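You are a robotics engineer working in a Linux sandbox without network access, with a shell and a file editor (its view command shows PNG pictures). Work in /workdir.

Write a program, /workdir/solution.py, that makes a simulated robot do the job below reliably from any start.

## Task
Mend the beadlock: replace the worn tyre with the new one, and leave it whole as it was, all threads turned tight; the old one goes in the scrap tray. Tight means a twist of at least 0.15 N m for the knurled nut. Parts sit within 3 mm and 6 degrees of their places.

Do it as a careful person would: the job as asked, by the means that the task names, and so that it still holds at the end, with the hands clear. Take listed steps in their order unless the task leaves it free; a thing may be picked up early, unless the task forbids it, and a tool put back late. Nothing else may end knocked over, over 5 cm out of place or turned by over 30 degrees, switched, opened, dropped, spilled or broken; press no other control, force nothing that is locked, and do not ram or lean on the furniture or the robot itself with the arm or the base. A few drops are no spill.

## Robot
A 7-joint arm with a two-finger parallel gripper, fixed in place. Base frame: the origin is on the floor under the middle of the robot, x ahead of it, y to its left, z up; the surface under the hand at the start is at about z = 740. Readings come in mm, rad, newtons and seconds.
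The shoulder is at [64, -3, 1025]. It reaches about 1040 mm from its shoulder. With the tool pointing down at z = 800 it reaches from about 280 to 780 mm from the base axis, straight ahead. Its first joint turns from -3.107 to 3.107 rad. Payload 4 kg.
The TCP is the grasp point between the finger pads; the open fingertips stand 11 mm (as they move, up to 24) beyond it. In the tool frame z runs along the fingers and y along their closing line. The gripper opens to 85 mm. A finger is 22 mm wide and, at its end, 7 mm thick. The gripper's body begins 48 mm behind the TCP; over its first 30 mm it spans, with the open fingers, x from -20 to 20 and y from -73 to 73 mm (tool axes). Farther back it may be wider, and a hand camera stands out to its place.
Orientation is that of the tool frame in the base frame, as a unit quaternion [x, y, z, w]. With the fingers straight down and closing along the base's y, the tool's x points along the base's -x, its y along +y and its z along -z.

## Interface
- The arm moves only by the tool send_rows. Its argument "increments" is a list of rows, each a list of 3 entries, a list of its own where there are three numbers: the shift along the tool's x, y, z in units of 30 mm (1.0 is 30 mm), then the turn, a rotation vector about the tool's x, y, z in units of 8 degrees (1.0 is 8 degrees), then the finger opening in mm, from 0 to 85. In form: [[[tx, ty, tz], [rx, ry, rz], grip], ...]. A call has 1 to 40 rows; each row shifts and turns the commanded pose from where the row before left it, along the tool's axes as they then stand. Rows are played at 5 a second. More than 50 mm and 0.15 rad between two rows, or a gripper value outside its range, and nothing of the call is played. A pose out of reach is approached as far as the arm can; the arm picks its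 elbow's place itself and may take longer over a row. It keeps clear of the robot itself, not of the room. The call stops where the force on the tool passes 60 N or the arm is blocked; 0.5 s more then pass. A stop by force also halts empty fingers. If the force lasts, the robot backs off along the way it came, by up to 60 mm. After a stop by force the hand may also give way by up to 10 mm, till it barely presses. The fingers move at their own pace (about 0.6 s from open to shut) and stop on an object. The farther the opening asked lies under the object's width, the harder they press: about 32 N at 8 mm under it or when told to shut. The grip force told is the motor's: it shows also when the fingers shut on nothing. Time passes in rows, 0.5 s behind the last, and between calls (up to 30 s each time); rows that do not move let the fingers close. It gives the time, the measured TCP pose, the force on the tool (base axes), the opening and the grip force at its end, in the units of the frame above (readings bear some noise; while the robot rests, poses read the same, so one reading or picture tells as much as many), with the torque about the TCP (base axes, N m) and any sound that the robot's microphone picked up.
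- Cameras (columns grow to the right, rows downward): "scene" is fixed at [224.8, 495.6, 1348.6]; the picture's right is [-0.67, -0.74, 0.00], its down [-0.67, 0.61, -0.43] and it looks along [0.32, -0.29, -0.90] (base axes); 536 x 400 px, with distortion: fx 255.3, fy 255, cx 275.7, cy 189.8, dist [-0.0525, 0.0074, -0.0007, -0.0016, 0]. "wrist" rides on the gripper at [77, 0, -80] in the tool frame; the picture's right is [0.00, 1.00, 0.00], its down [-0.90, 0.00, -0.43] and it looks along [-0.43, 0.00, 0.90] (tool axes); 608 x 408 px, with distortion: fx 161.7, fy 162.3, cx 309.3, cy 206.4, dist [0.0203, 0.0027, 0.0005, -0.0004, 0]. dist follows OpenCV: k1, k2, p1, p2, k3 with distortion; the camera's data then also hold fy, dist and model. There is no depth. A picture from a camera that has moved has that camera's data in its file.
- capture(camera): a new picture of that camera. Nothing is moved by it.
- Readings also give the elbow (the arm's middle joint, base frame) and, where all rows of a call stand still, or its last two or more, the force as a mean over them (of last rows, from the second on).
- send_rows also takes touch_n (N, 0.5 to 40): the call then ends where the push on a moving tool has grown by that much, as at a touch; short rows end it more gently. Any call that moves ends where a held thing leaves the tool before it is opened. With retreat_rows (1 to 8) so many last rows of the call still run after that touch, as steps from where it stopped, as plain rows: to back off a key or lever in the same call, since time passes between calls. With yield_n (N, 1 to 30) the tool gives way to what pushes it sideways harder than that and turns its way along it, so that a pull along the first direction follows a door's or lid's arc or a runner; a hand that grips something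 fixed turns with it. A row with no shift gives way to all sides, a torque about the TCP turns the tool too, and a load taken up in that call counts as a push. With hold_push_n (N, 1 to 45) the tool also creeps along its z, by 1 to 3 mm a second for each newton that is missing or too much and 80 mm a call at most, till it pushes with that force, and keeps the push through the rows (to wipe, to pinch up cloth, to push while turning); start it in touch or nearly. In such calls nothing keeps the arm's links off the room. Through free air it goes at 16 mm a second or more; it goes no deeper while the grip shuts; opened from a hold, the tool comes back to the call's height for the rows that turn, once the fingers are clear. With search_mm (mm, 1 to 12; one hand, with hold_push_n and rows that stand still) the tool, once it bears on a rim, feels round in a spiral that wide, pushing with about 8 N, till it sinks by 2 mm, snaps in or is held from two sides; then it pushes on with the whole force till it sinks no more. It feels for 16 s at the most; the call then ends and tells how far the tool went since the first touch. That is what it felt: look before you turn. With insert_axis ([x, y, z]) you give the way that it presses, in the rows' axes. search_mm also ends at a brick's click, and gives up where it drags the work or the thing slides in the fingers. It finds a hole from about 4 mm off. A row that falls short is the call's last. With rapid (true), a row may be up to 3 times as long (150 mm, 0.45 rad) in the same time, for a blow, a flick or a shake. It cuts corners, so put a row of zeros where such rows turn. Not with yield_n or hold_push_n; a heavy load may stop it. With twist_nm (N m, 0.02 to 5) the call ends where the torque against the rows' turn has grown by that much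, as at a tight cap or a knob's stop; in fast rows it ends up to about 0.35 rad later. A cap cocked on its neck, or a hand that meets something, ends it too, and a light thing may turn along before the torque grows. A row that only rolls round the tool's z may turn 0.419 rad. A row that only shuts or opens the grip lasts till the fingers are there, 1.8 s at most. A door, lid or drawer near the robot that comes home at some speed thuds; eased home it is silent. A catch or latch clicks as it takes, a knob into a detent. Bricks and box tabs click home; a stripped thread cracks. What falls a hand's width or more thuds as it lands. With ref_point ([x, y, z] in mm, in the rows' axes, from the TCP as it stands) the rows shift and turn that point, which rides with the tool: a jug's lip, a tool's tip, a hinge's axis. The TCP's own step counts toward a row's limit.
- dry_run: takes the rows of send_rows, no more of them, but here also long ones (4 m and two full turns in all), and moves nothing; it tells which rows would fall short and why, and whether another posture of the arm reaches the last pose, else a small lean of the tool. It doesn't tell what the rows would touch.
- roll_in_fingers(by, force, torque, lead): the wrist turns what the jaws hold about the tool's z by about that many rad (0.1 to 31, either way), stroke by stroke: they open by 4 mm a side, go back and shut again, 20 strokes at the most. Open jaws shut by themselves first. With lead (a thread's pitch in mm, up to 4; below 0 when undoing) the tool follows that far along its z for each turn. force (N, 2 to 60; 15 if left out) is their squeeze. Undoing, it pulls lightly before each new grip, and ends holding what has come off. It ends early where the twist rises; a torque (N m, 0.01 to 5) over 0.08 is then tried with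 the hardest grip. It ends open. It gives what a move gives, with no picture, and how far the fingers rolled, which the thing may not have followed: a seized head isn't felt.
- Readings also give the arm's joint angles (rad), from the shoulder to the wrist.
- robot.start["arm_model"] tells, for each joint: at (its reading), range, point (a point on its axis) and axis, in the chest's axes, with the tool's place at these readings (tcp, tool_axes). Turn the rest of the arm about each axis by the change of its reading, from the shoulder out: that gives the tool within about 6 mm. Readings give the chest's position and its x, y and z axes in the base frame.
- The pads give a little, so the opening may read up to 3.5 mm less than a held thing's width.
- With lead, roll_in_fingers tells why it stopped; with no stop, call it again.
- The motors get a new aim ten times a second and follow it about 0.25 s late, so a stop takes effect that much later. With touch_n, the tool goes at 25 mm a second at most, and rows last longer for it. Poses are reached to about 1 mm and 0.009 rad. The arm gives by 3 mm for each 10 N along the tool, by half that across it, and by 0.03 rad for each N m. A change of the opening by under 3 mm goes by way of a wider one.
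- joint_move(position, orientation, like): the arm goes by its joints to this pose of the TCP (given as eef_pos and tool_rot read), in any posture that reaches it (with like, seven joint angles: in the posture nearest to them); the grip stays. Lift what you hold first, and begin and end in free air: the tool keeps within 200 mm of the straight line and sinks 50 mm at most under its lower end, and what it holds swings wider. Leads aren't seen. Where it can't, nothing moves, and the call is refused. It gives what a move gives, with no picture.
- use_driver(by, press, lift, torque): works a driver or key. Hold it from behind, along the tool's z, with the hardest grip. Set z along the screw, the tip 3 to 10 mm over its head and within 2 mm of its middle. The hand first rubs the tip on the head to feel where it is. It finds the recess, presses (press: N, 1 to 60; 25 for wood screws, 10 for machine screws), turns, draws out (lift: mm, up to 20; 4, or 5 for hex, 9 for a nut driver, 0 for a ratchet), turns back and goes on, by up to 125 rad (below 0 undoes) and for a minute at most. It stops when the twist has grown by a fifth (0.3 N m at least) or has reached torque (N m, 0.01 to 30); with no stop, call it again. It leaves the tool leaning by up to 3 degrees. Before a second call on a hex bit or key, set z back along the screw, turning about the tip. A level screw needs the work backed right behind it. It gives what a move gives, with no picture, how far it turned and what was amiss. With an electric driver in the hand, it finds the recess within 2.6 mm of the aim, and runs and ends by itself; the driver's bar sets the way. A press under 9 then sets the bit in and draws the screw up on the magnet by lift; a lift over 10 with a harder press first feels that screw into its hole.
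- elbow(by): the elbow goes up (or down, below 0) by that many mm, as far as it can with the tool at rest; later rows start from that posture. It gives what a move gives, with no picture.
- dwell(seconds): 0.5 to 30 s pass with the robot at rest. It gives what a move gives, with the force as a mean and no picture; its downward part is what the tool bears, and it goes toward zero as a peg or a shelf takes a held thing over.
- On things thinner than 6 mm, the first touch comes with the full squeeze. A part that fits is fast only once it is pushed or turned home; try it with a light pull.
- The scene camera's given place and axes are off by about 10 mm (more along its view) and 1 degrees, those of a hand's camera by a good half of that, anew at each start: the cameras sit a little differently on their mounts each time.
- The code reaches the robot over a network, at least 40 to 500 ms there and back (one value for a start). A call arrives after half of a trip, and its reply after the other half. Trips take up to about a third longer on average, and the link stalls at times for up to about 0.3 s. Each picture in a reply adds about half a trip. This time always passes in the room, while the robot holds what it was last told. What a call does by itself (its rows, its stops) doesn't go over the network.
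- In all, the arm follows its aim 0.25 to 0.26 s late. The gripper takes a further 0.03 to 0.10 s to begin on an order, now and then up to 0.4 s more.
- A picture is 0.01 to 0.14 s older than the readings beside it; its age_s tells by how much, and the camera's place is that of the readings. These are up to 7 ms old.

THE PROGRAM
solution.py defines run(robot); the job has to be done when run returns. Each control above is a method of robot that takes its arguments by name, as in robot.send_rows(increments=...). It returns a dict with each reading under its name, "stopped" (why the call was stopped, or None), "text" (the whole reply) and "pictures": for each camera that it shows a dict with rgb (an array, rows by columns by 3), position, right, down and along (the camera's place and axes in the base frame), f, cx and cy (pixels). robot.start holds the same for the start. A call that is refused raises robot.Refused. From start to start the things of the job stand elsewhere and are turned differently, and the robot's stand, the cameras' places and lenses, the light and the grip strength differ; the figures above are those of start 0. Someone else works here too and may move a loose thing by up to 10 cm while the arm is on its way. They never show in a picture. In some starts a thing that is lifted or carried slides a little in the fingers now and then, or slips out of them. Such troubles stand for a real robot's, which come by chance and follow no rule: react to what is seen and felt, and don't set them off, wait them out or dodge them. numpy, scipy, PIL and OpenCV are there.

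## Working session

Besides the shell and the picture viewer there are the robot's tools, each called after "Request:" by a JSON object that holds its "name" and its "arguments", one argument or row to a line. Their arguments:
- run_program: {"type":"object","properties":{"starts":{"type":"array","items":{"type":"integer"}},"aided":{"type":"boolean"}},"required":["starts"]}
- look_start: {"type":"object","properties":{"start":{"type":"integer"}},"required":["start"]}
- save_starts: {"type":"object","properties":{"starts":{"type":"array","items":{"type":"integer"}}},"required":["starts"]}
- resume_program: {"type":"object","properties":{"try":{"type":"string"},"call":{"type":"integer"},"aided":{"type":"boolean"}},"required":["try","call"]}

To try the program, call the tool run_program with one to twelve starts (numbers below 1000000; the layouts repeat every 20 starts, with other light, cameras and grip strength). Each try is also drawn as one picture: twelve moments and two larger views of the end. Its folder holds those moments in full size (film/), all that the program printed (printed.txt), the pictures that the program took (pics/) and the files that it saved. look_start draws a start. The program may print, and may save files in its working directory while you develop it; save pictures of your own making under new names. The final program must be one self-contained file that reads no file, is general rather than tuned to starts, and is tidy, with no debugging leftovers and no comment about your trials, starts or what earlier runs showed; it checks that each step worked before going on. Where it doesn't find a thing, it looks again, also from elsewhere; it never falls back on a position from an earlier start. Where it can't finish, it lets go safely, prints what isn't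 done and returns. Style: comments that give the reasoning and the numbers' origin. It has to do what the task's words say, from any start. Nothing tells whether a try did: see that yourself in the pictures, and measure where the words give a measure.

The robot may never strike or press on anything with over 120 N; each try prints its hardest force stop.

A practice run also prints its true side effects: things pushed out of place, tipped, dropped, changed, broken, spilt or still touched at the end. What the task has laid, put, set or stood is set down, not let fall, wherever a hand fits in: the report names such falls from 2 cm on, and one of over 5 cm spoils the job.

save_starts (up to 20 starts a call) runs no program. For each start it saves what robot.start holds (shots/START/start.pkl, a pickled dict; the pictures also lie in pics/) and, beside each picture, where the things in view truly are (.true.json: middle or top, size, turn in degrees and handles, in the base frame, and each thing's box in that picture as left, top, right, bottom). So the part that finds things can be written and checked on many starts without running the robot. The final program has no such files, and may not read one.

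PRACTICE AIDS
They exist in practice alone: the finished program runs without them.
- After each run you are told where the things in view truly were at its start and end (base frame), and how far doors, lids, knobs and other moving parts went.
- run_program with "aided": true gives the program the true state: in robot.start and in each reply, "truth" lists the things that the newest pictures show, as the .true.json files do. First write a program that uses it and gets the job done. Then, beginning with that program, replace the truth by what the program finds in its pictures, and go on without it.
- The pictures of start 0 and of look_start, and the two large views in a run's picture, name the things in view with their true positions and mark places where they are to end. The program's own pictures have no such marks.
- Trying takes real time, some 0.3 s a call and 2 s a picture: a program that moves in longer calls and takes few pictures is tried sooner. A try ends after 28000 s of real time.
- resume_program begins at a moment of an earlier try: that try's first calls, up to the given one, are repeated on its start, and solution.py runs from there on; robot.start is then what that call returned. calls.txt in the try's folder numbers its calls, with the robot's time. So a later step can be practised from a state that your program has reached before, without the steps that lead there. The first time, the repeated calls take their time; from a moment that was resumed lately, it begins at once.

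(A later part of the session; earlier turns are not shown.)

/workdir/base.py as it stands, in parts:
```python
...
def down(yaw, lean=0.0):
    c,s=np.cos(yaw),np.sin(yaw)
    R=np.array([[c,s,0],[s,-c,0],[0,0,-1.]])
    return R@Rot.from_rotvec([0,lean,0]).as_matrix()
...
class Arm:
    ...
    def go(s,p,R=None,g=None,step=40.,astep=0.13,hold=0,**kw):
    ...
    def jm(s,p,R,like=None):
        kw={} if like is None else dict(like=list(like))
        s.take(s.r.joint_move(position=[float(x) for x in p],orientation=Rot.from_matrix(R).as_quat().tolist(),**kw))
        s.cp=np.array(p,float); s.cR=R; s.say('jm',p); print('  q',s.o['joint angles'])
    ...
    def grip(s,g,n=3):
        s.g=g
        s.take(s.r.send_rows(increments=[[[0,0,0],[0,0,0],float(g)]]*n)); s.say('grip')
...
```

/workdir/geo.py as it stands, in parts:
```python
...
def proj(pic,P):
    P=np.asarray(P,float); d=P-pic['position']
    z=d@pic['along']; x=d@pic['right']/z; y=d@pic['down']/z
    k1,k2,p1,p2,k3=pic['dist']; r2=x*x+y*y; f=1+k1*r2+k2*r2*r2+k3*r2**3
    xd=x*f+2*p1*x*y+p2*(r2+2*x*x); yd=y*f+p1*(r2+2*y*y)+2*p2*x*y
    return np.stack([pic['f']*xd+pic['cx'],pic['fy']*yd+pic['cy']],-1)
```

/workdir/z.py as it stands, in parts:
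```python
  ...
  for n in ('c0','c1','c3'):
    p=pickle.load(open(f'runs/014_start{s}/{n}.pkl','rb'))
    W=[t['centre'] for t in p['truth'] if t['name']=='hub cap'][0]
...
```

View /workdir/v/t.png

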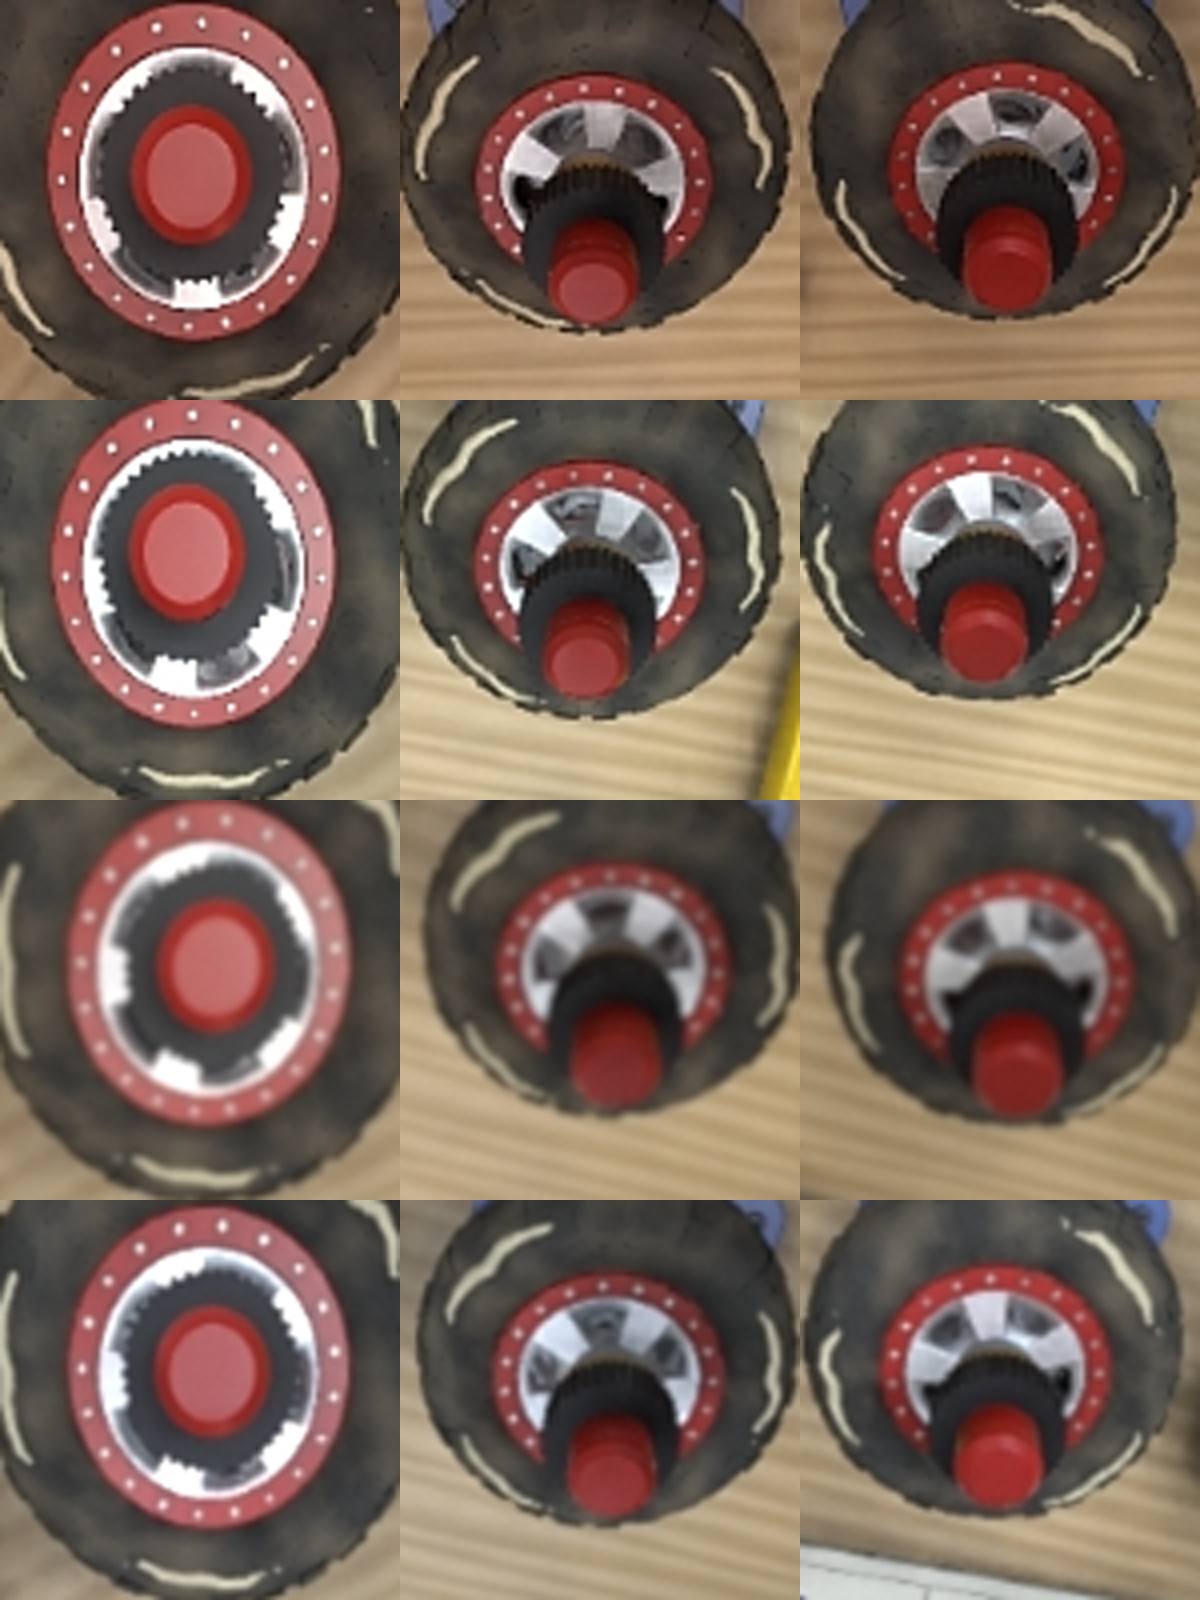

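```bash
cd /workdir && cat > cal.py <<'E'
import numpy as np, cv2, pickle
from scipy.optimize import least_squares
from scipy.spatial.transform import Rotation as Rot
from scipy import ndimage as ndi
class View:
    def __init__(s,pic,mount=np.zeros(6)):
        s.pic=pic; s.rgb=pic['rgb'].astype(np.float32)
        s.K=np.array([[pic['f'],0,pic['cx']],[0,pic.get('fy',pic['f']),pic['cy']],[0,0,1.]])
        s.dist=np.array(pic.get('dist',np.zeros(5)),float)
        s.R0=Rot.from_matrix(np.array([pic['right'],pic['down'],pic['along']]).T).as_matrix()
        s.set(mount)
    def set(s,m):
        s.pos=np.array(s.pic['position'])+s.R0@m[:3]; s.R=s.R0@Rot.from_rotvec(m[3:6]).as_matrix()
    def project(s,P):
        d=(np.asarray(P,float)-s.pos)@s.R
        z=np.maximum(d[...,2],1e-3); x=d[...,0]/z;y=d[...,1]/z
        k1,k2,p1,p2,k3=s.dist; r2=np.minimum(x*x+y*y,9); f=1+r2*(k1+r2*(k2+r2*k3))
        return np.stack([s.K[0,0]*(x*f+2*p1*x*y+p2*(r2+2*x*x))+s.K[0,2],s.K[1,1]*(y*f+p1*(r2+2*y*y)+2*p2*x*y)+s.K[1,2]],-1)
    def rays(s,uv):
        n=cv2.undistortPoints(np.asarray(uv,float).reshape(-1,1,2),s.K,s.dist)[:,0]
        return np.c_[n,np.ones(len(n))]
    def hit(s,rays,z):
        d=rays@s.R.T
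        return s.pos+d*((z-s.pos[2])/d[:,2])[:,None]
    def sample(s,P,img=None):
        uv=s.project(P).astype(np.float32)
        return cv2.remap(s.rgb if img is None else img,uv[...,0],uv[...,1],cv2.INTER_CUBIC,borderMode=cv2.BORDER_CONSTANT)
    def ortho(s,c,half,z,res=1.,img=None):
        g=np.arange(-half,half+res/2,res); X,Y=np.meshgrid(c[0]+g,c[1]+g)
        return s.sample(np.stack([X,Y,np.full_like(X,z)],-1),img)
def red(rgb): return rgb[...,0]-rgb[...,1]
def redn(rgb): return (rgb[...,0]-np.maximum(rgb[...,1],rgb[...,2]))/(rgb.sum(-1)+60)
def ring_match(v,c,half,z=808,res=1.):
    o=np.clip(redn(v.ortho(c,half+40,z,res)),0,.25)
    g=np.arange(-36,36.1,res); r=np.hypot(*np.meshgrid(g,g))
    T=((r>23)&(r<29)).astype(np.float32); N=(((r>18)&(r<22))|((r>30.5)&(r<36))).astype(np.float32)
    sc=cv2.filter2D(o,-1,T/T.sum()-N/N.sum())
    j,i=np.unravel_index(sc.argmax(),sc.shape)
    return np.array([c[0]-half-40+i*res,c[1]-half-40+j*res]),sc.max()
def edges(v,img,c,r,z,sign,reach,n=90,hide=()):
    a=np.arange(n)*2*np.pi/n; u=np.c_[np.cos(a),np.sin(a)]
    t=np.arange(-reach-1,reach+1.01,.25)
    P=np.dstack([c+u[:,None]*(r+t)[None,:,None],np.full((n,len(t)),z)])
    pr=v.sample(P,img)
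    g=sign*ndi.gaussian_filter1d(pr,2.5,axis=1,order=1,mode='nearest')*4
    k=g[:,4:-4].argmax(1)+4; i=np.arange(n)
    l,m,h=g[i,k-1],g[i,k],g[i,k+1]
    ok=(m>l)&(m>=h)&(m>0)
    rr=r+t[k]+.25*np.clip(.5*(l-h)/np.minimum(l-2*m+h,-1e-9),-1,1)
    Q=np.c_[c+u*rr[:,None],np.full(n,z)]
    for (hr,z0,z1) in hide:
        for zz in np.linspace(z0,z1,4):
            q=Q+(v.pos-Q)*((zz-z)/(v.pos[2]-z))
            ok&=np.linalg.norm(q[:,:2]-c,axis=1)>hr+2
    if ok.any(): ok&=m>.4*np.median(m[ok])
    return v.rays(v.project(Q[ok])) if ok.any() else np.zeros((0,3))
ZR=808.
HID=[(15,817,835),(8.5,835,849)]
def calibrate(pics,c0,zr=ZR,zc=845.,usecap=True,verbose=False):
    V=[View(p) for p in pics]
    cs=[ring_match(v,c0,25)[0] for v in V]
    x=np.r_[np.zeros(6),np.mean(cs,0),29.,23.,8.5,zc]
    for it in range(3):
        E=[]
        for v,c in zip(V,cs):
            im=red(v.rgb)
            if it: c=x[6:8]
            reach=(2.8,1.5,1.2)[it]
            E.append((v,8,edges(v,im,c,x[8],zr,-1,reach,hide=HID)))
            E.append((v,9,edges(v,im,c,x[9],zr,1,reach,hide=HID)))
            if it and usecap and np.linalg.norm(v.pos[:2]-c)<25:
                E.append((v,10,edges(v,im,c,x[10],x[11],-1,reach+.5,n=40)))
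        def res(x):
            for v in V: v.set(x[:6])
            out=[(np.linalg.norm(v.hit(e,x[11] if k==10 else zr)[:,:2]-x[6:8],axis=1)-x[k])/.3 for v,k,e in E]
            return np.concatenate(out+[x[:3]/5,x[3:6]/.008,[(x[10]-8.5)/.3,(x[11]-zc)/1]])
        f=least_squares(res,x,loss='soft_l1',x_scale=[1,1,1,.01,.01,.01,1,1,1,1,1,1]); x=f.x; r=res(x)
    return x,np.median(np.abs(r))*.3,len(r)
if __name__=='__main__':
  np.set_printoptions(precision=2,suppress=True,linewidth=160)
  for names in (('c0','c1','c2','c3','c4','c5','c6'),('c0','c1','c3','c4'),('c0','c1','c2','c3')):
    print(names)
    for s in (1,2,3,5,6,12,15,17,18,19):
        P=[pickle.load(open(f'runs/014_start{s}/{n}.pkl','rb')) for n in names]
        W=np.array([t['centre'] for t in P[0]['truth'] if t['name']=='hub cap'][0][:2])
        x,m,n=calibrate(P,W+[4,-6])
        print(s,x[:3],np.degrees(x[3:6]),'dW',x[6:8]-W,x[8:],round(m,3),n)
E
time python3 cal.py
```

```text
('c0', 'c1', 'c2', 'c3', 'c4', 'c5', 'c6')
1 [-0.21 -0.85 12.88] [-0.07  0.48  0.41] dW [-1.28  1.88] [ 28.89  22.52   8.69 845.11] 0.106 1085
2 [ 4.47  2.59 -1.97] [ 0.01  0.06 -0.11] dW [1.44 1.6 ] [ 29.18  22.69   8.81 844.53] 0.128 1093
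3 [-9.42  0.43 -9.11] [0.1  0.83 0.51] dW [-1.24  1.52] [ 29.31  22.82   8.73 845.93] 0.152 1102
5 [4.15 5.16 6.66] [ 0.68 -0.09 -0.12] dW [ 0.65 -1.9 ] [ 28.98  22.58   8.59 846.59] 0.115 1054
6 [ 4.17 -4.31  6.04] [0.11 0.18 0.12] dW [-0.53  2.09] [ 29.06  22.63   8.6  846.89] 0.115 1093
12 [-2.43  0.39  9.29] [ 0.23 -0.07 -0.19] dW [-0.76  1.61] [ 29.24  22.76   8.82 845.23] 0.133 1091
15 [-1.27  8.56 -2.76] [-0.05  0.29  0.15] dW [1.21 1.92] [ 29.01  22.56   8.46 848.  ] 0.116 1096
17 [-0.82  1.72 -9.45] [-0.13  0.12  0.44] dW [-0.16 -1.59] [ 29.16  22.68   8.64 846.48] 0.141 1100
18 [-1.84 -0.21  9.15] [0.2  0.81 0.72] dW [ 2.26 -0.59] [ 29.08  22.66   8.68 846.01] 0.116 1092
19 [2.58 1.34 0.98] [ 0.25  0.29 -0.06] dW [-0.56 -2.4 ] [ 29.04  22.52   8.82 843.54] 0.135 1091
('c0', 'c1', 'c3', 'c4')
1 [-0.06 -0.73 12.65] [-0.04  0.45  0.32] dW [-1.26  1.9 ] [ 28.91  22.58   8.67 845.69] 0.073 700
2 [ 4.34  2.77 -1.94] [ 0.09  0.12 -0.14] dW [1.4  1.59] [ 29.15  22.71   8.78 845.06] 0.11 704
3 [-8.93  0.73 -9.1 ] [0.21 0.66 0.48] dW [-1.26  1.57] [ 29.29  22.81   8.65 847.25] 0.121 708
5 [4.36 5.37 6.69] [ 0.76 -0.14 -0.22] dW [ 0.64 -1.87] [ 28.98  22.61   8.63 846.17] 0.096 668
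6 [ 4.12 -4.21  6.12] [0.17 0.2  0.1 ] dW [-0.55  2.09] [ 29.02  22.64   8.55 847.64] 0.102 703
12 [-2.74  0.66  9.59] [ 0.37  0.06 -0.18] dW [-0.8   1.64] [ 29.18  22.72   8.89 844.26] 0.115 702
15 [-1.75  9.65 -2.34] [0.36 0.45 0.23] dW [1.16 1.95] [ 28.95  22.57   8.72 844.36] 0.095 704
17 [-0.81  1.93 -9.73] [-0.07  0.15  0.35] dW [-0.19 -1.55] [ 29.17  22.71   8.72 845.68] 0.102 706
18 [-1.97  0.29  9.18] [0.39 0.87 0.71] dW [ 2.22 -0.54] [ 29.05  22.67   8.76 845.15] 0.094 702
19 [2.31 1.16 0.74] [ 0.18  0.4  -0.07] dW [-0.61 -2.4 ] [ 29.04  22.55   8.71 845.27] 0.097 703
('c0', 'c1', 'c2', 'c3')
1 [ 0.01 -1.   12.69] [-0.13  0.42  0.3 ] dW [-1.26  1.92] [ 28.92  22.54   8.64 846.01] 0.09 606
2 [ 4.36  2.93 -2.06] [ 0.14  0.11 -0.17] dW [1.38 1.62] [ 29.2   22.73   8.78 845.17] 0.115 612
3 [-8.98  0.97 -9.63] [0.28 0.67 0.39] dW [-1.09  1.52] [ 29.41  22.9    8.7  847.08] 0.132 618
5 [4.48 5.56 7.18] [ 0.84 -0.2  -0.12] dW [ 0.64 -2.04] [ 28.91  22.54   8.63 845.91] 0.096 586
6 [ 4.05 -4.18  6.17] [ 0.17  0.21 -0.01] dW [-0.65  2.09] [ 29.05  22.63   8.68 845.96] 0.114 610
12 [-2.53  0.61  9.79] [ 0.33 -0.01 -0.14] dW [-0.77  1.5 ] [ 29.17  22.72   8.85 844.71] 0.126 610
15 [-1.61  9.69 -2.31] [0.35 0.38 0.17] dW [1.11 1.9 ] [ 28.96  22.56   8.69 844.8 ] 0.113 611
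17 [-0.44  2.11 -9.42] [0.   0.03 0.39] dW [-0.15 -1.64] [ 29.16  22.66   8.68 845.92] 0.117 615
18 [-1.98  0.51  9.34] [0.47 0.85 0.71] dW [ 2.18 -0.6 ] [ 29.05  22.66   8.78 844.98] 0.109 608
19 [2.13 1.04 0.45] [ 0.13  0.47 -0.01] dW [-0.55 -2.33] [ 29.12  22.61   8.75 845.04] 0.107 612
real	0m3.742s
user	0m4.930s
sys	0m0.229s
```

```bash
cd /workdir && sed -i 's/^        o=s.o$/        o=s.o\n        if QUIET: return/; s/^SKIP=/QUIET=False\nSKIP=/' base.py && sed -n '/^class View/,/^if __name__/p' cal.py | head -n -1 > cal_body.py && cat > e1.py <<'E'
from scipy.optimize import least_squares
from scipy import ndimage as ndi
QUIET=True
def run(robot):
    np.set_printoptions(precision=2,suppress=True)
    a=Arm(robot,85)
    W=[np.array(t['centre']) for t in robot.start['truth'] if t['name']=='hub cap'][0]*[1,1,0]
    az=np.arctan2(W[1],W[0]-60)
    def like(p,yaw):
        z=np.arctan2(p[1],p[0]-60); return [z,0.6,0,1.3,0,1.2,(yaw-z+np.pi)%(2*np.pi)-np.pi]
    def cam(pos,R): return np.array(pos)-R@np.array([77,0,-80.])
    def snap(): return robot.capture(camera='wrist')['pictures']['wrist']
    R=down(az); p=cam(W+[0,0,965],R)
    a.jm(p,R,like(p,az)); a.grip(85,1); P=[snap()]
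    for i,d in enumerate((0.8,-2.35)):
        a.go(W+[0,0,880],down(az+d),hold=2); P.append(snap())
    R=down(az-2.35); a.go(cam(W+[0,0,965],R),R,hold=2); P.append(snap())
    x,m,n=calibrate(P,W[:2]); print('dW',x[6:8]-W[:2],'mount',x[:3])
    V=np.r_[x[6:8],0]
    for name,C in (('truth',W),('vision',V)):
      for yaw in (az-1.57,az):
        R=down(yaw); a.go(C+[0,0,880],R,45,hold=1); a.go(C+[0,0,849],R,45,hold=3); f0=np.array(a.o['mean force']); p0=a.p.copy()
        a.grip(0,5); a.grip(0,4); f=np.array(a.o['mean force'])-f0
        print(name,'y-off from truth %.2f from vision %.2f'%((p0-W)@R[:,1],(p0-V)@R[:,1]),'Fy %.1f'%(f@R[:,1]),'moved %.2f'%((a.p-p0)@R[:,1]),a.o['grip_width'])
        a.grip(45,3); a.go(C+[0,0,880],R,45)
E
cat base.py cal_body.py e1.py > solution.py
```

```text
(no output)
```

Request:
{"name": "run_program", "arguments": {
  "starts": [0,1,18],
  "aided": true
}}

```text
start 0: the program ran to its end; ended at 62 s after 33 calls; force stops 0; side effects: none; picture: runs/015_start0/film.png
truly, at the start (base frame, mm): inner rim middle [330.0, 517.0, 772.0], turned 0.0 degrees; new tyre middle [197.0, 461.0, 762.0], turned 83.0 degrees; outer rim middle [330.0, 517.0, 806.0], turned 0.0 degrees; knurled nut middle [330.0, 517.0, 830.0], turned 0.0 degrees; hub cap middle [330.0, 517.0, 842.0], turned 0.0 degrees; worn tyre middle [330.0, 517.0, 785.0], turned 0.0 degrees; scrap tray top [503.0, 573.0, 744.0], turned 35.0 degrees
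truly, at the end (base frame, mm): inner rim middle [330.0, 517.0, 772.0], turned 0.0 degrees; new tyre middle [197.0, 461.0, 762.0], turned 83.0 degrees; outer rim middle [330.0, 517.0, 806.0], turned 0.0 degrees; brass hub weight middle [330.0, 517.0, 820.0], turned 0.0 degrees; knurled nut middle [330.0, 517.0, 830.0], turned 0.0 degrees; hub cap middle [330.0, 517.0, 842.0], turned 0.0 degrees; worn tyre middle [330.0, 517.0, 785.0], turned 0.0 degrees; scrap tray top [503.0, 573.0, 744.0], turned 35.0 degrees; scrap tray middle [503.0, 573.0, 753.0], turned 35.0 degrees; leaflet middle [407.0, 851.0, 873.0], turned 10.0 degrees; green jerry can middle [694.0, 567.0, 764.0], turned -7.0 degrees; thumb nut middle [707.0, 497.0, 748.0], turned 0.0 degrees
  q [1.082, 0.621, -0.012, 1.532, 0.01, 0.991, -0.007]
dW [-0.5   2.19] mount [-0.45 -4.04 -8.9 ]
truth y-off from truth -0.39 from vision 1.33 Fy -2.6 moved -0.68 29.5
truth y-off from truth -1.90 from vision -0.44 Fy 2.0 moved 0.48 29.5
vision y-off from truth 0.80 from vision 2.51 Fy -0.3 moved -0.44 29.5
vision y-off from truth -0.54 from vision 0.92 Fy 0.1 moved 0.31 29.5

start 1: the program ran to its end; ended at 61 s after 33 calls; force stops 0; side effects: none; picture: runs/015_start1/film.png
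truly, at the start (base frame, mm): inner rim middle [417.0, -430.0, 772.0], turned -90.0 degrees; new tyre middle [455.0, -267.0, 762.0], turned 5.0 degrees; outer rim middle [417.0, -430.0, 806.0], turned -90.0 degrees; knurled nut middle [417.0, -430.0, 830.0], turned -90.0 degrees; hub cap middle [417.0, -430.0, 842.0], turned -90.0 degrees; worn tyre middle [417.0, -430.0, 785.0], turned -90.0 degrees; scrap tray top [474.0, -613.0, 744.0], turned -55.0 degrees
truly, at the end (base frame, mm): inner rim middle [417.0, -430.0, 772.0], turned -90.0 degrees; new tyre middle [455.0, -267.0, 762.0], turned 5.0 degrees; outer rim middle [417.0, -430.0, 806.0], turned -90.0 degrees; knurled nut middle [417.0, -430.0, 830.0], turned -90.0 degrees; hub cap middle [417.0, -430.0, 842.0], turned -89.0 degrees; worn tyre middle [417.0, -430.0, 785.0], turned -90.0 degrees; scrap tray top [474.0, -613.0, 744.0], turned -55.0 degrees; scrap tray middle [474.0, -613.0, 753.0], turned -55.0 degrees; leaflet middle [705.0, -442.0, 873.0], turned -92.0 degrees; green jerry can middle [467.0, -794.0, 764.0], turned -97.0 degrees; thumb nut middle [397.0, -807.0, 748.0], turned -90.0 degrees; sand ladder middle [333.0, -820.0, 752.0], turned -90.0 degrees; ladder rest middle [302.0, -820.0, 745.0], turned -90.0 degrees; sand ladder middle [271.0, -820.0, 752.0], turned -90.0 degrees; red jerry can middle [460.0, -860.0, 764.0], turned -86.0 degrees; blue jerry can middle [517.0, -860.0, 764.0], turned -81.0 degrees
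  q [-1.035, 0.586, -0.243, 1.623, 0.168, 0.948, -0.147]
dW [-1.3   1.97] mount [ 0.05 -1.18 12.92]
truth y-off from truth -13.42 from vision -15.77 Fy -10.3 moved -3.50 0.0
truth y-off from truth -12.00 from vision -11.74 Fy -10.0 moved -6.70 0.1
vision y-off from truth -14.15 from vision -16.50 Fy -25.7 moved -5.80 0.0
vision y-off from truth -15.52 from vision -15.27 Fy -5.1 moved -3.41 0.1

start 18: the program ran to its end; ended at 66 s after 33 calls; force stops 0; side effects: none; picture: runs/015_start18/film.png
truly, at the start (base frame, mm): inner rim middle [330.0, 467.0, 772.0], turned 0.0 degrees; new tyre middle [189.0, 484.0, 762.0], turned 116.0 degrees; outer rim middle [330.0, 467.0, 806.0], turned 0.0 degrees; knurled nut middle [330.0, 467.0, 830.0], turned 0.0 degrees; hub cap middle [330.0, 467.0, 842.0], turned 0.0 degrees; worn tyre middle [330.0, 467.0, 785.0], turned 0.0 degrees; scrap tray top [533.0, 436.0, 744.0], turned 31.0 degrees; leaflet middle [389.0, 686.0, 873.0], turned 1.0 degrees
truly, at the end (base frame, mm): inner rim middle [330.0, 467.0, 772.0], turned 0.0 degrees; new tyre middle [189.0, 484.0, 762.0], turned 116.0 degrees; outer rim middle [330.0, 467.0, 806.0], turned 0.0 degrees; knurled nut middle [330.0, 467.0, 830.0], turned 0.0 degrees; hub cap middle [330.0, 468.0, 842.0], turned -3.0 degrees; worn tyre middle [330.0, 467.0, 785.0], turned 0.0 degrees; scrap tray top [533.0, 436.0, 744.0], turned 31.0 degrees; leaflet middle [389.0, 686.0, 873.0], turned 1.0 degrees; scrap tray middle [533.0, 436.0, 753.0], turned 31.0 degrees; green jerry can middle [694.0, 517.0, 764.0], turned -7.0 degrees; thumb nut middle [707.0, 447.0, 748.0], turned 0.0 degrees; sand ladder middle [720.0, 383.0, 752.0], turned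 0.0 degrees; ladder rest middle [720.0, 352.0, 745.0], turned 0.0 degrees; sand ladder middle [720.0, 321.0, 752.0], turned 0.0 degrees
  q [1.033, 0.534, -0.012, 1.698, 0.003, 0.909, -0.002]
dW [ 2.18 -0.57] mount [-1.87 -0.06  9.4 ]
truth y-off from truth -7.20 from vision -6.60 Fy 0.0 moved 0.19 28.8
truth y-off from truth -6.04 from vision -8.21 Fy -1.6 moved -0.72 28.7
vision y-off from truth -4.59 from vision -3.99 Fy 14.7 moved 4.50 16.9
vision y-off from truth -7.24 from vision -9.41 Fy 1.5 moved 1.24 28.7
```

```bash
cd /workdir && cut -c1-330 runs/015_start1/calls.txt | head -24; cut -c1-200 runs/014_start1/printed.txt | head -30; grep -n "QUIET" -A2 solution.py | head -20
```

```text
1 4.4 s joint_move
2 5.3 s send_rows
3 5.5 s capture
4 8.0 s send_rows
5 8.2 s capture
6 14.4 s send_rows
7 14.6 s capture
8 16.0 s send_rows
9 16.2 s capture
10 17.9 s send_rows
11 19.3 s send_rows
12 21.6 s send_rows
13 23.1 s send_rows
14 25.2 s send_rows
15 26.3 s send_rows
16 27.2 s send_rows
17 28.7 s send_rows
18 30.9 s send_rows
19 32.4 s send_rows
20 35.0 s send_rows
21 36.0 s send_rows
22 39.5 s send_rows
23 41.6 s send_rows
24 44.5 s send_rows
jm [ 367.8 -370.8  980. ] -> [368.2, -370.5, 980.1] yaw -0.878 F [0.0, 0.0, -0.4] T [0.01, -0.01, 0.02] w 85.2 0.1 t 4.7 | 
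  q [-0.958, 0.471, -0.122, 1.463, 0.058, 1.215, -0.049]
grip  -> [368.0, -370.7, 980.4] yaw -0.880 F [0.18, -0.12, -0.14] T [0.01, -0.02, -0.03] w 85.2 0.0 t 5.5 | 
  truth [('inner rim', [417.0, -430.0, 772.0], -90.0, 0), ('new tyre', [455.0, -267.0, 762.0], 5.0, 0), ('outer rim', [417.0, -430.0, 806.0], -90.0, 0), ('knurled nut', [417.0, -430.0, 830.0], -90.0, 
  truth [('inner rim', [417.0, -430.0, 772.0], -90.0, 0), ('new tyre', [455.0, -267.0, 762.0], 5.0, 0), ('outer rim', [417.0, -430.0, 806.0], -90.0, 0), ('knurled nut', [417.0, -430.0, 830.0], -90.0, 
go [ 367.8 -370.8  885. ] -> [366.8, -371.1, 884.2] yaw -0.880 F [0.05, -0.11, -0.72] T [-0.02, 0.0, 0.0] w 85.2 0.0 t 7.8 | 
  truth [('inner rim', [417.0, -430.0, 772.0], -90.0, 0), ('new tyre', [455.0, -267.0, 762.0], 5.0, 0), ('outer rim', [417.0, -430.0, 806.0], -90.0, 0), ('knurled nut', [417.0, -430.0, 830.0], -90.0, 
go [ 417. -430.  880.] -> [416.9, -430.4, 880.2] yaw -0.078 F [0.1, -0.22, -0.02] T [0.01, -0.01, 0.0] w 85.2 0.1 t 10.5 | 
  truth [('inner rim', [417.0, -430.0, 772.0], -90.0, 0), ('new tyre', [455.0, -267.0, 762.0], 5.0, 0), ('outer rim', [417.0, -430.0, 806.0], -90.0, 0), ('brass hub weight', [417.0, -430.0, 820.0], -9
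go [ 417. -430.  880.] -> [416.8, -430.6, 880.0] yaw -1.674 F [-0.12, -0.37, -0.11] T [0.01, -0.01, -0.02] w 85.2 0.0 t 14.5 | 
  truth [('inner rim', [417.0, -430.0, 772.0], -90.0, 0), ('new tyre', [455.0, -267.0, 762.0], 5.0, 0), ('outer rim', [417.0, -430.0, 806.0], -90.0, 0), ('brass hub weight', [417.0, -430.0, 820.0], -9
go [ 417. -430.  880.] -> [417.1, -430.6, 880.6] yaw 3.060 F [0.2, -0.04, -0.12] T [0.02, 0.01, 0.02] w 85.2 0.1 t 18.2 | 
  truth [('inner rim', [417.0, -430.0, 772.0], -90.0, 0), ('new tyre', [455.0, -267.0, 762.0], 5.0, 0), ('outer rim', [417.0, -430.0, 806.0], -90.0, 0), ('brass hub weight', [417.0, -430.0, 820.0], -9
go [ 493.7 -436.6  885. ] -> [491.8, -434.8, 884.5] yaw 3.060 F [0.46, -0.06, 0.35] T [0.02, 0.02, -0.03] w 85.2 0.0 t 20.0 | 
  truth [('inner rim', [417.0, -430.0, 772.0], -90.0, 0), ('new tyre', [455.0, -267.0, 762.0], 5.0, 0), ('outer rim', [417.0, -430.0, 806.0], -90.0, 0), ('knurled nut', [417.0, -430.0, 830.0], -90.0, 
go [ 359.5 -360.8  940. ] -> [359.7, -360.9, 941.1] yaw -2.447 F [-0.16, -0.15, 0.1] T [0.0, -0.03, 0.01] w 85.2 0.1 t 22.8 | 
  truth [('inner rim', [417.0, -430.0, 772.0], -90.0, 0), ('new tyre', [455.0, -267.0, 762.0], 5.0, 0), ('outer rim', [417.0, -430.0, 806.0], -90.0, 0), ('brass hub weight', [417.0, -430.0, 820.0], -9
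go [ 476.7 -436.4  890. ] -> [476.3, -436.2, 889.1] yaw -1.679 F [0.72, -0.2, 0.28] T [-0.01, 0.01, 0.0] w 85.2 0.0 t 25.6 | 
  truth [('inner rim', [417.0, -430.0, 772.0], -90.0, 0), ('new tyre', [455.0, -267.0, 762.0], 5.0, 0), ('outer rim', [417.0, -430.0, 806.0], -90.0, 0), ('brass hub weight', [417.0, -430.0, 820.0], -9
[-0.906, 1.056, 0.087, 0.681, -0.305, 1.674, -0.71] [280.6, -289.2, 1230.8]
9:QUIET=False
10-SKIP=('t:','eef_pos','tool_rot','wrist_force','torque','grip_width','grasp_force','joint angles','elbow','chest','joints allow','mean force')
11-class Arm:
--
51:        if QUIET: return
52-        rv=Rot.from_matrix(s.R@down(0).T).as_rotvec()
53-        print(t,'' if p is None else np.round(p,1),'->',o['eef_pos'],'yaw %.3f'%np.arctan2(s.R[1,0],s.R[0,0]),'F',o.get('mean force',o.get('wrist_force')),'T',o.get('torque'),'w',o['grip_width'],o['grasp_force'],'t',o['t'],'|',' / '.join(l for l in o['text'].split('\n') if not l.startswith(SKIP)))
--
143:QUIET=True
144-def run(robot):
145-    np.set_printoptions(precision=2,suppress=True)
```

```bash
cd /workdir && sed -i 's/enumerate((0.8,-2.35))/enumerate((0.8,-0.8,-2.35))/' e1.py && cat base.py cal_body.py e1.py > solution.py
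```

```text
(no output)
```

Request:
{"name": "run_program", "arguments": {
  "starts": [0,1,18],
  "aided": true
}}

```text
start 0: the program ran to its end; ended at 68 s after 35 calls; force stops 0; side effects: none; picture: runs/016_start0/film.png
truly, at the start (base frame, mm): inner rim middle [330.0, 517.0, 772.0], turned 0.0 degrees; new tyre middle [197.0, 461.0, 762.0], turned 83.0 degrees; outer rim middle [330.0, 517.0, 806.0], turned 0.0 degrees; knurled nut middle [330.0, 517.0, 830.0], turned 0.0 degrees; hub cap middle [330.0, 517.0, 842.0], turned 0.0 degrees; worn tyre middle [330.0, 517.0, 785.0], turned 0.0 degrees; scrap tray top [503.0, 573.0, 744.0], turned 35.0 degrees
truly, at the end (base frame, mm): inner rim middle [330.0, 517.0, 772.0], turned 0.0 degrees; new tyre middle [197.0, 461.0, 762.0], turned 83.0 degrees; outer rim middle [330.0, 517.0, 806.0], turned 0.0 degrees; brass hub weight middle [330.0, 517.0, 820.0], turned 0.0 degrees; knurled nut middle [330.0, 517.0, 830.0], turned 0.0 degrees; hub cap middle [330.0, 517.0, 842.0], turned 0.0 degrees; worn tyre middle [330.0, 517.0, 785.0], turned 0.0 degrees; scrap tray top [503.0, 573.0, 744.0], turned 35.0 degrees; scrap tray middle [503.0, 573.0, 753.0], turned 35.0 degrees; leaflet middle [407.0, 851.0, 873.0], turned 10.0 degrees; sand ladder middle [720.0, 433.0, 752.0], turned 0.0 degrees; ladder rest middle [720.0, 402.0, 745.0], turned 0.0 degrees; sand ladder middle [720.0, 371.0, 752.0], turned 0.0 degrees
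  q [1.086, 0.618, 0.0, 1.536, -0.002, 0.988, 0.005]
dW [-0.54  2.27] mount [-0.76 -4.35 -9.14]
truth y-off from truth -0.53 from vision 1.23 Fy 2.2 moved 0.40 30.1
truth y-off from truth 0.54 from vision 2.07 Fy 0.1 moved -0.36 30.0
vision y-off from truth -1.18 from vision 0.58 Fy 4.4 moved 0.98 30.0
vision y-off from truth -1.65 from vision -0.12 Fy 2.5 moved 1.78 29.6

start 1: the program ran to its end; ended at 60 s after 35 calls; force stops 0; side effects: none; picture: runs/016_start1/film.png
truly, at the start (base frame, mm): inner rim middle [417.0, -430.0, 772.0], turned -90.0 degrees; new tyre middle [455.0, -267.0, 762.0], turned 5.0 degrees; outer rim middle [417.0, -430.0, 806.0], turned -90.0 degrees; knurled nut middle [417.0, -430.0, 830.0], turned -90.0 degrees; hub cap middle [417.0, -430.0, 842.0], turned -90.0 degrees; worn tyre middle [417.0, -430.0, 785.0], turned -90.0 degrees; scrap tray top [474.0, -613.0, 744.0], turned -55.0 degrees
truly, at the end (base frame, mm): inner rim middle [417.0, -430.0, 772.0], turned -90.0 degrees; new tyre middle [455.0, -267.0, 762.0], turned 5.0 degrees; outer rim middle [417.0, -430.0, 806.0], turned -90.0 degrees; brass hub weight middle [417.0, -430.0, 820.0], turned -90.0 degrees; knurled nut middle [417.0, -430.0, 830.0], turned -90.0 degrees; hub cap middle [417.0, -430.0, 842.0], turned -90.0 degrees; worn tyre middle [417.0, -430.0, 785.0], turned -90.0 degrees; scrap tray top [474.0, -613.0, 744.0], turned -55.0 degrees; scrap tray middle [474.0, -613.0, 753.0], turned -55.0 degrees; leaflet middle [705.0, -442.0, 873.0], turned -92.0 degrees; green jerry can middle [467.0, -794.0, 764.0], turned -97.0 degrees; thumb nut middle [397.0, -807.0, 748.0], turned -90.0 degrees; sand ladder middle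 [333.0, -820.0, 752.0], turned -90.0 degrees; ladder rest middle [302.0, -820.0, 745.0], turned -90.0 degrees; sand ladder middle [271.0, -820.0, 752.0], turned -90.0 degrees
  q [-1.035, 0.586, -0.243, 1.623, 0.168, 0.948, -0.147]
dW [-1.28  2.04] mount [-0.24 -0.67 12.59]
truth y-off from truth 0.11 from vision -2.27 Fy 0.3 moved 0.00 29.7
truth y-off from truth 0.96 from vision 1.27 Fy -3.2 moved -1.11 29.5
vision y-off from truth 3.33 from vision 0.94 Fy -5.4 moved -3.06 29.7
vision y-off from truth -1.16 from vision -0.84 Fy 2.0 moved 1.00 29.6

start 18: the program ran to its end; ended at 70 s after 35 calls; force stops 0; side effects: none; picture: runs/016_start18/film.png
truly, at the start (base frame, mm): inner rim middle [330.0, 467.0, 772.0], turned 0.0 degrees; new tyre middle [189.0, 484.0, 762.0], turned 116.0 degrees; outer rim middle [330.0, 467.0, 806.0], turned 0.0 degrees; knurled nut middle [330.0, 467.0, 830.0], turned 0.0 degrees; hub cap middle [330.0, 467.0, 842.0], turned 0.0 degrees; worn tyre middle [330.0, 467.0, 785.0], turned 0.0 degrees; scrap tray top [533.0, 436.0, 744.0], turned 31.0 degrees; leaflet middle [389.0, 686.0, 873.0], turned 1.0 degrees
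truly, at the end (base frame, mm): inner rim middle [330.0, 467.0, 772.0], turned 0.0 degrees; new tyre middle [189.0, 484.0, 762.0], turned 116.0 degrees; outer rim middle [330.0, 467.0, 806.0], turned 0.0 degrees; brass hub weight middle [330.0, 467.0, 820.0], turned 0.0 degrees; knurled nut middle [330.0, 467.0, 830.0], turned 0.0 degrees; hub cap middle [330.0, 467.0, 842.0], turned 0.0 degrees; worn tyre middle [330.0, 467.0, 785.0], turned 0.0 degrees; scrap tray top [533.0, 436.0, 744.0], turned 31.0 degrees; leaflet middle [389.0, 686.0, 873.0], turned 1.0 degrees; scrap tray middle [533.0, 436.0, 753.0], turned 31.0 degrees; green jerry can middle [694.0, 517.0, 764.0], turned -7.0 degrees; thumb nut middle [707.0, 447.0, 748.0], turned 0.0 degrees; sand ladder middle [720.0, 383.0, 752.0], turned 0.0 degrees; ladder rest middle [720.0, 352.0, 745.0], turned 0.0 degrees; sand ladder middle [720.0, 321.0, 752.0], turned 0.0 degrees; red jerry can middle [760.0, 510.0, 764.0], turned 4.0 degrees
  q [1.033, 0.534, -0.012, 1.698, 0.003, 0.909, -0.002]
dW [ 2.22 -0.56] mount [-1.94  0.22  9.26]
truth y-off from truth -0.05 from vision 0.58 Fy -0.0 moved -0.14 30.0
truth y-off from truth -0.45 from vision -2.64 Fy 1.1 moved 0.53 30.0
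vision y-off from truth -0.40 from vision 0.23 Fy 1.8 moved 0.22 29.9
vision y-off from truth 2.13 from vision -0.07 Fy -2.7 moved -2.11 30.1
```

```bash
cd /workdir && cat > z.py <<'E'
import pickle,numpy as np
from scipy.spatial.transform import Rotation as Rot
np.set_printoptions(precision=2,suppress=True,linewidth=170)
for s in (1,2,18):
  for n in ('survey','c0','c1','c2','c3','c4','c5','c6'):
    p=pickle.load(open(f'runs/014_start{s}/{n}.pkl','rb'))
    d=p['position']-(p['p']+p['R']@[77,0,-80])
    Rc=np.array([p['right'],p['down'],p['along']]).T
    M=p['R'].T@Rc
    a=np.radians(25.4)
    M0=np.array([[0,1,0],[-np.cos(a),0,-np.sin(a)],[-np.sin(a),0,np.cos(a)]]).T
    print(s,n,'world',d,'tool',p['R'].T@d,'rot world',np.degrees(Rot.from_matrix(Rc@(p['R']@M0).T).as_rotvec()),'tool',np.degrees(Rot.from_matrix(M@M0.T).as_rotvec()))
E
python3 z.py; cat runs/016_start18/pics/003_wrist.json; ls runs/016_start18/pics
```

```text
1 survey world [-1.44  2.25  0.81] tool [-2.66 -0.33 -0.8 ] rot world [0.02 0.04 0.11] tool [-0.02 -0.04 -0.11]
1 c0 world [-1.44  2.05  0.91] tool [-2.51 -0.2  -0.9 ] rot world [0.02 0.06 0.11] tool [-0.04 -0.05 -0.11]
1 c1 world [-1.61  2.13  0.47] tool [-1.77 -2.   -0.46] rot world [-0.07  0.    0.06] tool [-0.07  0.   -0.06]
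1 c2 world [-1.45  2.    0.51] tool [-1.84  1.64 -0.51] rot world [-0.02 -0.06  0.05] tool [ 0.06  0.01 -0.05]
1 c3 world [-1.51  1.76  0.57] tool [ 1.65  1.63 -0.58] rot world [-0.05 -0.08  0.08] tool [ 0.04 -0.09 -0.08]
1 c4 world [-1.31  1.92  0.86] tool [ 1.46  1.81 -0.87] rot world [-0.15 -0.09  0.1 ] tool [ 0.14 -0.1  -0.1 ]
1 c5 world [-1.06  2.02  1.04] tool [-0.48  2.23 -1.04] rot world [-0.16 -0.    0.11] tool [ 0.12  0.1  -0.11]
1 c6 world [-1.49  2.06  0.6 ] tool [-1.98  1.71  0.09] rot world [-0.06 -0.05  0.07] tool [ 0.03  0.05 -0.08]
2 survey world [1.15 1.77 0.27] tool [ 2.02  0.6  -0.27] rot world [-0.19  0.06 -0.01] tool [ 0.   -0.19  0.01]
2 c0 world [1.55 1.97 0.47] tool [ 2.33  0.93 -0.47] rot world [-0.19  0.07 -0.03] tool [ 0.02 -0.2   0.03]
2 c1 world [1.16 1.69 0.43] tool [ 0.91  1.84 -0.43] rot world [-0.12 -0.06 -0.05] tool [ 0.01 -0.13  0.05]
2 c2 world [1.14 1.93 0.33] tool [ 1.9  -1.18 -0.33] rot world [-0.15  0.03  0.13] tool [-0.12 -0.1  -0.13]
2 c3 world [1.1  2.02 0.57] tool [-1.23 -1.94 -0.57] rot world [-0.04  0.1   0.  ] tool [-0.1  -0.02 -0.  ]
2 c4 world [0.96 1.9  0.88] tool [-1.2  -1.76 -0.87] rot world [-0.09 -0.01 -0.04] tool [-0.03  0.08  0.04]
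2 c5 world [1.06 1.76 0.5 ] tool [ 0.51 -1.99 -0.49] rot world [-0.09  0.11 -0.03] tool [-0.12 -0.08  0.03]
2 c6 world [1.14 1.8  0.75] tool [ 1.48 -1.07 -1.33] rot world [-0.21 -0.    0.01] tool [-0.18 -0.1   0.06]
18 survey world [ 2.19 -0.72  0.74] tool [ 0.47  2.25 -0.75] rot world [-0.07 -0.02  0.06] tool [-0.06 -0.05 -0.06]
18 c0 world [ 2.39 -0.62  1.04] tool [ 0.66  2.38 -1.05] rot world [-0.05 -0.02  0.05] tool [-0.05 -0.04 -0.05]
18 c1 world [ 2.37 -0.22  0.55] tool [-0.86  2.23 -0.54] rot world [-0.12  0.01  0.08] tool [ 0.04 -0.11 -0.08]
18 c2 world [ 2.27 -0.73  0.65] tool [ 2.03  1.26 -0.66] rot world [-0.06  0.08  0.07] tool [-0.04 -0.09 -0.07]
18 c3 world [ 2.2  -0.18  0.31] tool [ 0.76 -2.07 -0.31] rot world [-0.01  0.07  0.17] tool [-0.07 -0.01 -0.18]
18 c4 world [ 2.39 -0.14  0.71] tool [ 0.77 -2.27 -0.71] rot world [-0.01  0.08  0.  ] tool [-0.08 -0.01 -0.  ]
18 c5 world [ 2.14 -0.31  0.84] tool [ 2.   -0.8  -0.85] rot world [0.   0.   0.03] tool [-0.   -0.01 -0.03]
18 c6 world [ 2.11 -0.64  0.48] tool [ 1.61  1.14 -1.1 ] rot world [-0.12  0.13 -0.07] tool [-0.05 -0.15  0.09]
000_scene.json
000_scene.png
000_wrist.json
000_wrist.png
004_wrist.json
004_wrist.png
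006_wrist.json
006_wrist.png
009_wrist.json
009_wrist.png
011_wrist.json
011_wrist.png
014_wrist.json
014_wrist.pngcat: runs/016_start18/pics/003_wrist.json: No such file or directory
```

```bash
cd /workdir && python3 - <<'E'
import re
s=open('cal.py').read()
s=s.replace("""        s.R0=Rot.from_matrix(np.array([pic['right'],pic['down'],pic['along']]).T).as_matrix()
""","""        a=np.radians(25.4); M0=np.array([[0,1,0],[-np.cos(a),0,-np.sin(a)],[-np.sin(a),0,np.cos(a)]]).T
        s.R0=pic['R']@M0; s.p0=pic['p']+pic['R']@[77,0,-80]
""").replace("np.array(s.pic['position'])+s.R0","s.p0+s.R0")
open('cal.py','w').write(s)
E
python3 cal.py
```

```text
('c0', 'c1', 'c2', 'c3', 'c4', 'c5', 'c6')
1 [ 0.31 -0.1  12.53] [0.01 0.28 0.25] dW [0.17 0.15] [ 28.85  22.49   8.74 844.24] 0.103 1086
2 [ 3.97  2.73 -2.86] [-0.14  0.26  0.04] dW [ 0.28 -0.01] [ 29.23  22.73   8.74 845.64] 0.16 1095
3 [-9.33  0.54 -9.52] [-0.03  0.78  0.56] dW [ 0.01 -0.04] [ 29.31  22.81   8.69 846.54] 0.151 1101
5 [3.93 4.85 5.9 ] [ 0.42 -0.01  0.02] dW [ 0.28 -0.14] [ 29.05  22.63   8.48 848.26] 0.126 1062
6 [ 3.66 -4.05  5.35] [0.   0.36 0.09] dW [ 0.23 -0.22] [ 29.07  22.65   8.44 849.25] 0.127 1091
12 [-2.11  0.06  8.78] [-0.06 -0.21 -0.11] dW [ 0.32 -0.08] [ 29.26  22.76   8.69 846.69] 0.156 1093
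15 [-1.56  7.86 -3.25] [0.06 0.33 0.34] dW [ 0.29 -0.11] [ 29.03  22.59   8.64 845.62] 0.125 1097
17 [-0.66  1.98 -9.78] [-0.21  0.06  0.41] dW [ 0.3  -0.02] [ 29.14  22.66   8.56 847.32] 0.152 1099
18 [-1.26  0.5   8.59] [0.25 0.69 0.65] dW [-0.02 -0.14] [ 29.07  22.66   8.68 845.82] 0.157 1092
19 [2.4  0.85 0.49] [-0.15  0.37 -0.  ] dW [ 0.25 -0.21] [ 29.    22.48   8.6  846.08] 0.144 1092
('c0', 'c1', 'c3', 'c4')
1 [-0.06 -0.23 12.6 ] [-0.01  0.43  0.23] dW [0.18 0.16] [ 28.81  22.49   8.67 844.99] 0.081 700
2 [ 4.59  3.32 -2.9 ] [ 0.08  0.06 -0.06] dW [ 0.25 -0.04] [ 29.23  22.77   8.84 844.64] 0.12 705
3 [-9.1   0.86 -9.39] [0.11 0.71 0.49] dW [-0. -0.] [ 29.27  22.8    8.68 846.74] 0.112 708
5 [4.54 5.49 5.9 ] [ 0.64 -0.21 -0.1 ] dW [ 0.27 -0.11] [ 29.06  22.67   8.63 846.66] 0.097 675
6 [ 4.06 -4.15  5.4 ] [-0.01  0.23 -0.03] dW [ 0.19 -0.24] [ 29.04  22.65   8.58 847.37] 0.099 704
12 [-2.89  1.25  8.93] [0.39 0.07 0.03] dW [ 0.29 -0.04] [ 29.26  22.78   8.95 843.94] 0.104 703
15 [-1.77  8.33 -2.9 ] [0.27 0.41 0.32] dW [ 0.25 -0.12] [ 28.96  22.58   8.72 844.44] 0.1 704
17 [-0.75  2.44 -9.99] [-0.06  0.1   0.4 ] dW [ 0.25 -0.02] [ 29.13  22.68   8.63 846.73] 0.107 706
18 [-1.96  0.86  8.85] [0.44 0.97 0.67] dW [-0.09 -0.12] [ 29.    22.63   8.77 844.77] 0.108 702
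19 [2.53 1.36 0.34] [ 0.02  0.32 -0.02] dW [ 0.22 -0.22] [ 29.01  22.53   8.65 845.85] 0.122 704
('c0', 'c1', 'c2', 'c3')
1 [-0.08 -0.34 12.61] [-0.04  0.44  0.31] dW [0.15 0.12] [ 28.83  22.48   8.67 845.18] 0.089 606
2 [ 4.68  3.   -2.93] [-0.    0.04 -0.09] dW [0.25 0.03] [ 29.28  22.8    8.81 845.06] 0.121 613
3 [-9.2   1.13 -9.35] [0.19 0.75 0.41] dW [0.05 0.03] [ 29.3   22.82   8.7  846.48] 0.129 618
5 [4.46 5.37 5.9 ] [ 0.62 -0.22 -0.14] dW [ 0.2  -0.09] [ 29.08  22.66   8.61 847.09] 0.112 590
6 [ 3.98 -3.96  5.28] [ 0.05  0.25 -0.13] dW [ 0.12 -0.2 ] [ 29.09  22.66   8.68 846.18] 0.117 611
12 [-2.68  1.12  9.02] [ 0.37 -0.01  0.1 ] dW [ 0.33 -0.07] [ 29.25  22.77   8.89 844.49] 0.123 610
15 [-1.75  8.16 -3.09] [0.2  0.4  0.25] dW [ 0.2  -0.07] [ 29.02  22.61   8.71 844.7 ] 0.11 612
17 [ -0.62   2.5  -10.09] [-0.03  0.07  0.39] dW [0.28 0.03] [ 29.2   22.7    8.69 846.09] 0.118 616
18 [-1.73  1.31  8.59] [0.6  0.88 0.78] dW [ 0.04 -0.08] [ 29.07  22.68   8.83 844.21] 0.106 608
19 [2.   1.62 0.4 ] [ 0.12  0.49 -0.18] dW [ 0.03 -0.15] [ 29.03  22.54   8.71 845.04] 0.103 612
```

```bash
cd /workdir && cat > z.py <<'E'
import pickle,numpy as np,cv2,json,glob
from cal import *
class SV(View):
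    def __init__(s,pic):
        s.pic=pic; s.rgb=pic['rgb'].astype(np.float32)
        s.K=np.array([[pic['f'],0,pic['cx']],[0,pic.get('fy',pic['f']),pic['cy']],[0,0,1.]])
        s.dist=np.array(pic.get('dist',np.zeros(5)),float)
        s.R0=Rot.from_matrix(np.array([pic['right'],pic['down'],pic['along']]).T).as_matrix(); s.p0=np.array(pic['position']); s.set(np.zeros(6))
def load(s):
    st=pickle.load(open(f'shots/{s}/start.pkl','rb'))
    T={t['name']:t for f in glob.glob(f'shots/{s}/pics/*.true.json') for t in json.load(open(f))['things']}
    return st,T
if __name__=='__main__':
  L=[]
  for s in range(20):
    st,T=load(s); W=T['worn tyre']['centre']
    v=SV(st['pictures']['scene'])
    o=v.ortho(W,300,806,2.)[::-1]
    L.append(np.clip(o,0,255).astype(np.uint8)[...,::-1])
  cv2.imwrite('v/t.png',np.vstack([np.hstack(L[i:i+5]) for i in range(0,20,5)]))
  print(st.keys())
E
cp z.py sv.py; python3 sv.py
```

```text
dict_keys(['stopped', 'text', 't', 'eef_pos', 'tool_rot', 'wrist_force', 'torque', 'grip_width', 'grasp_force', 'joint angles', 'elbow', 'chest position', 'chest axes', 'pictures', 'arm_model'])
```

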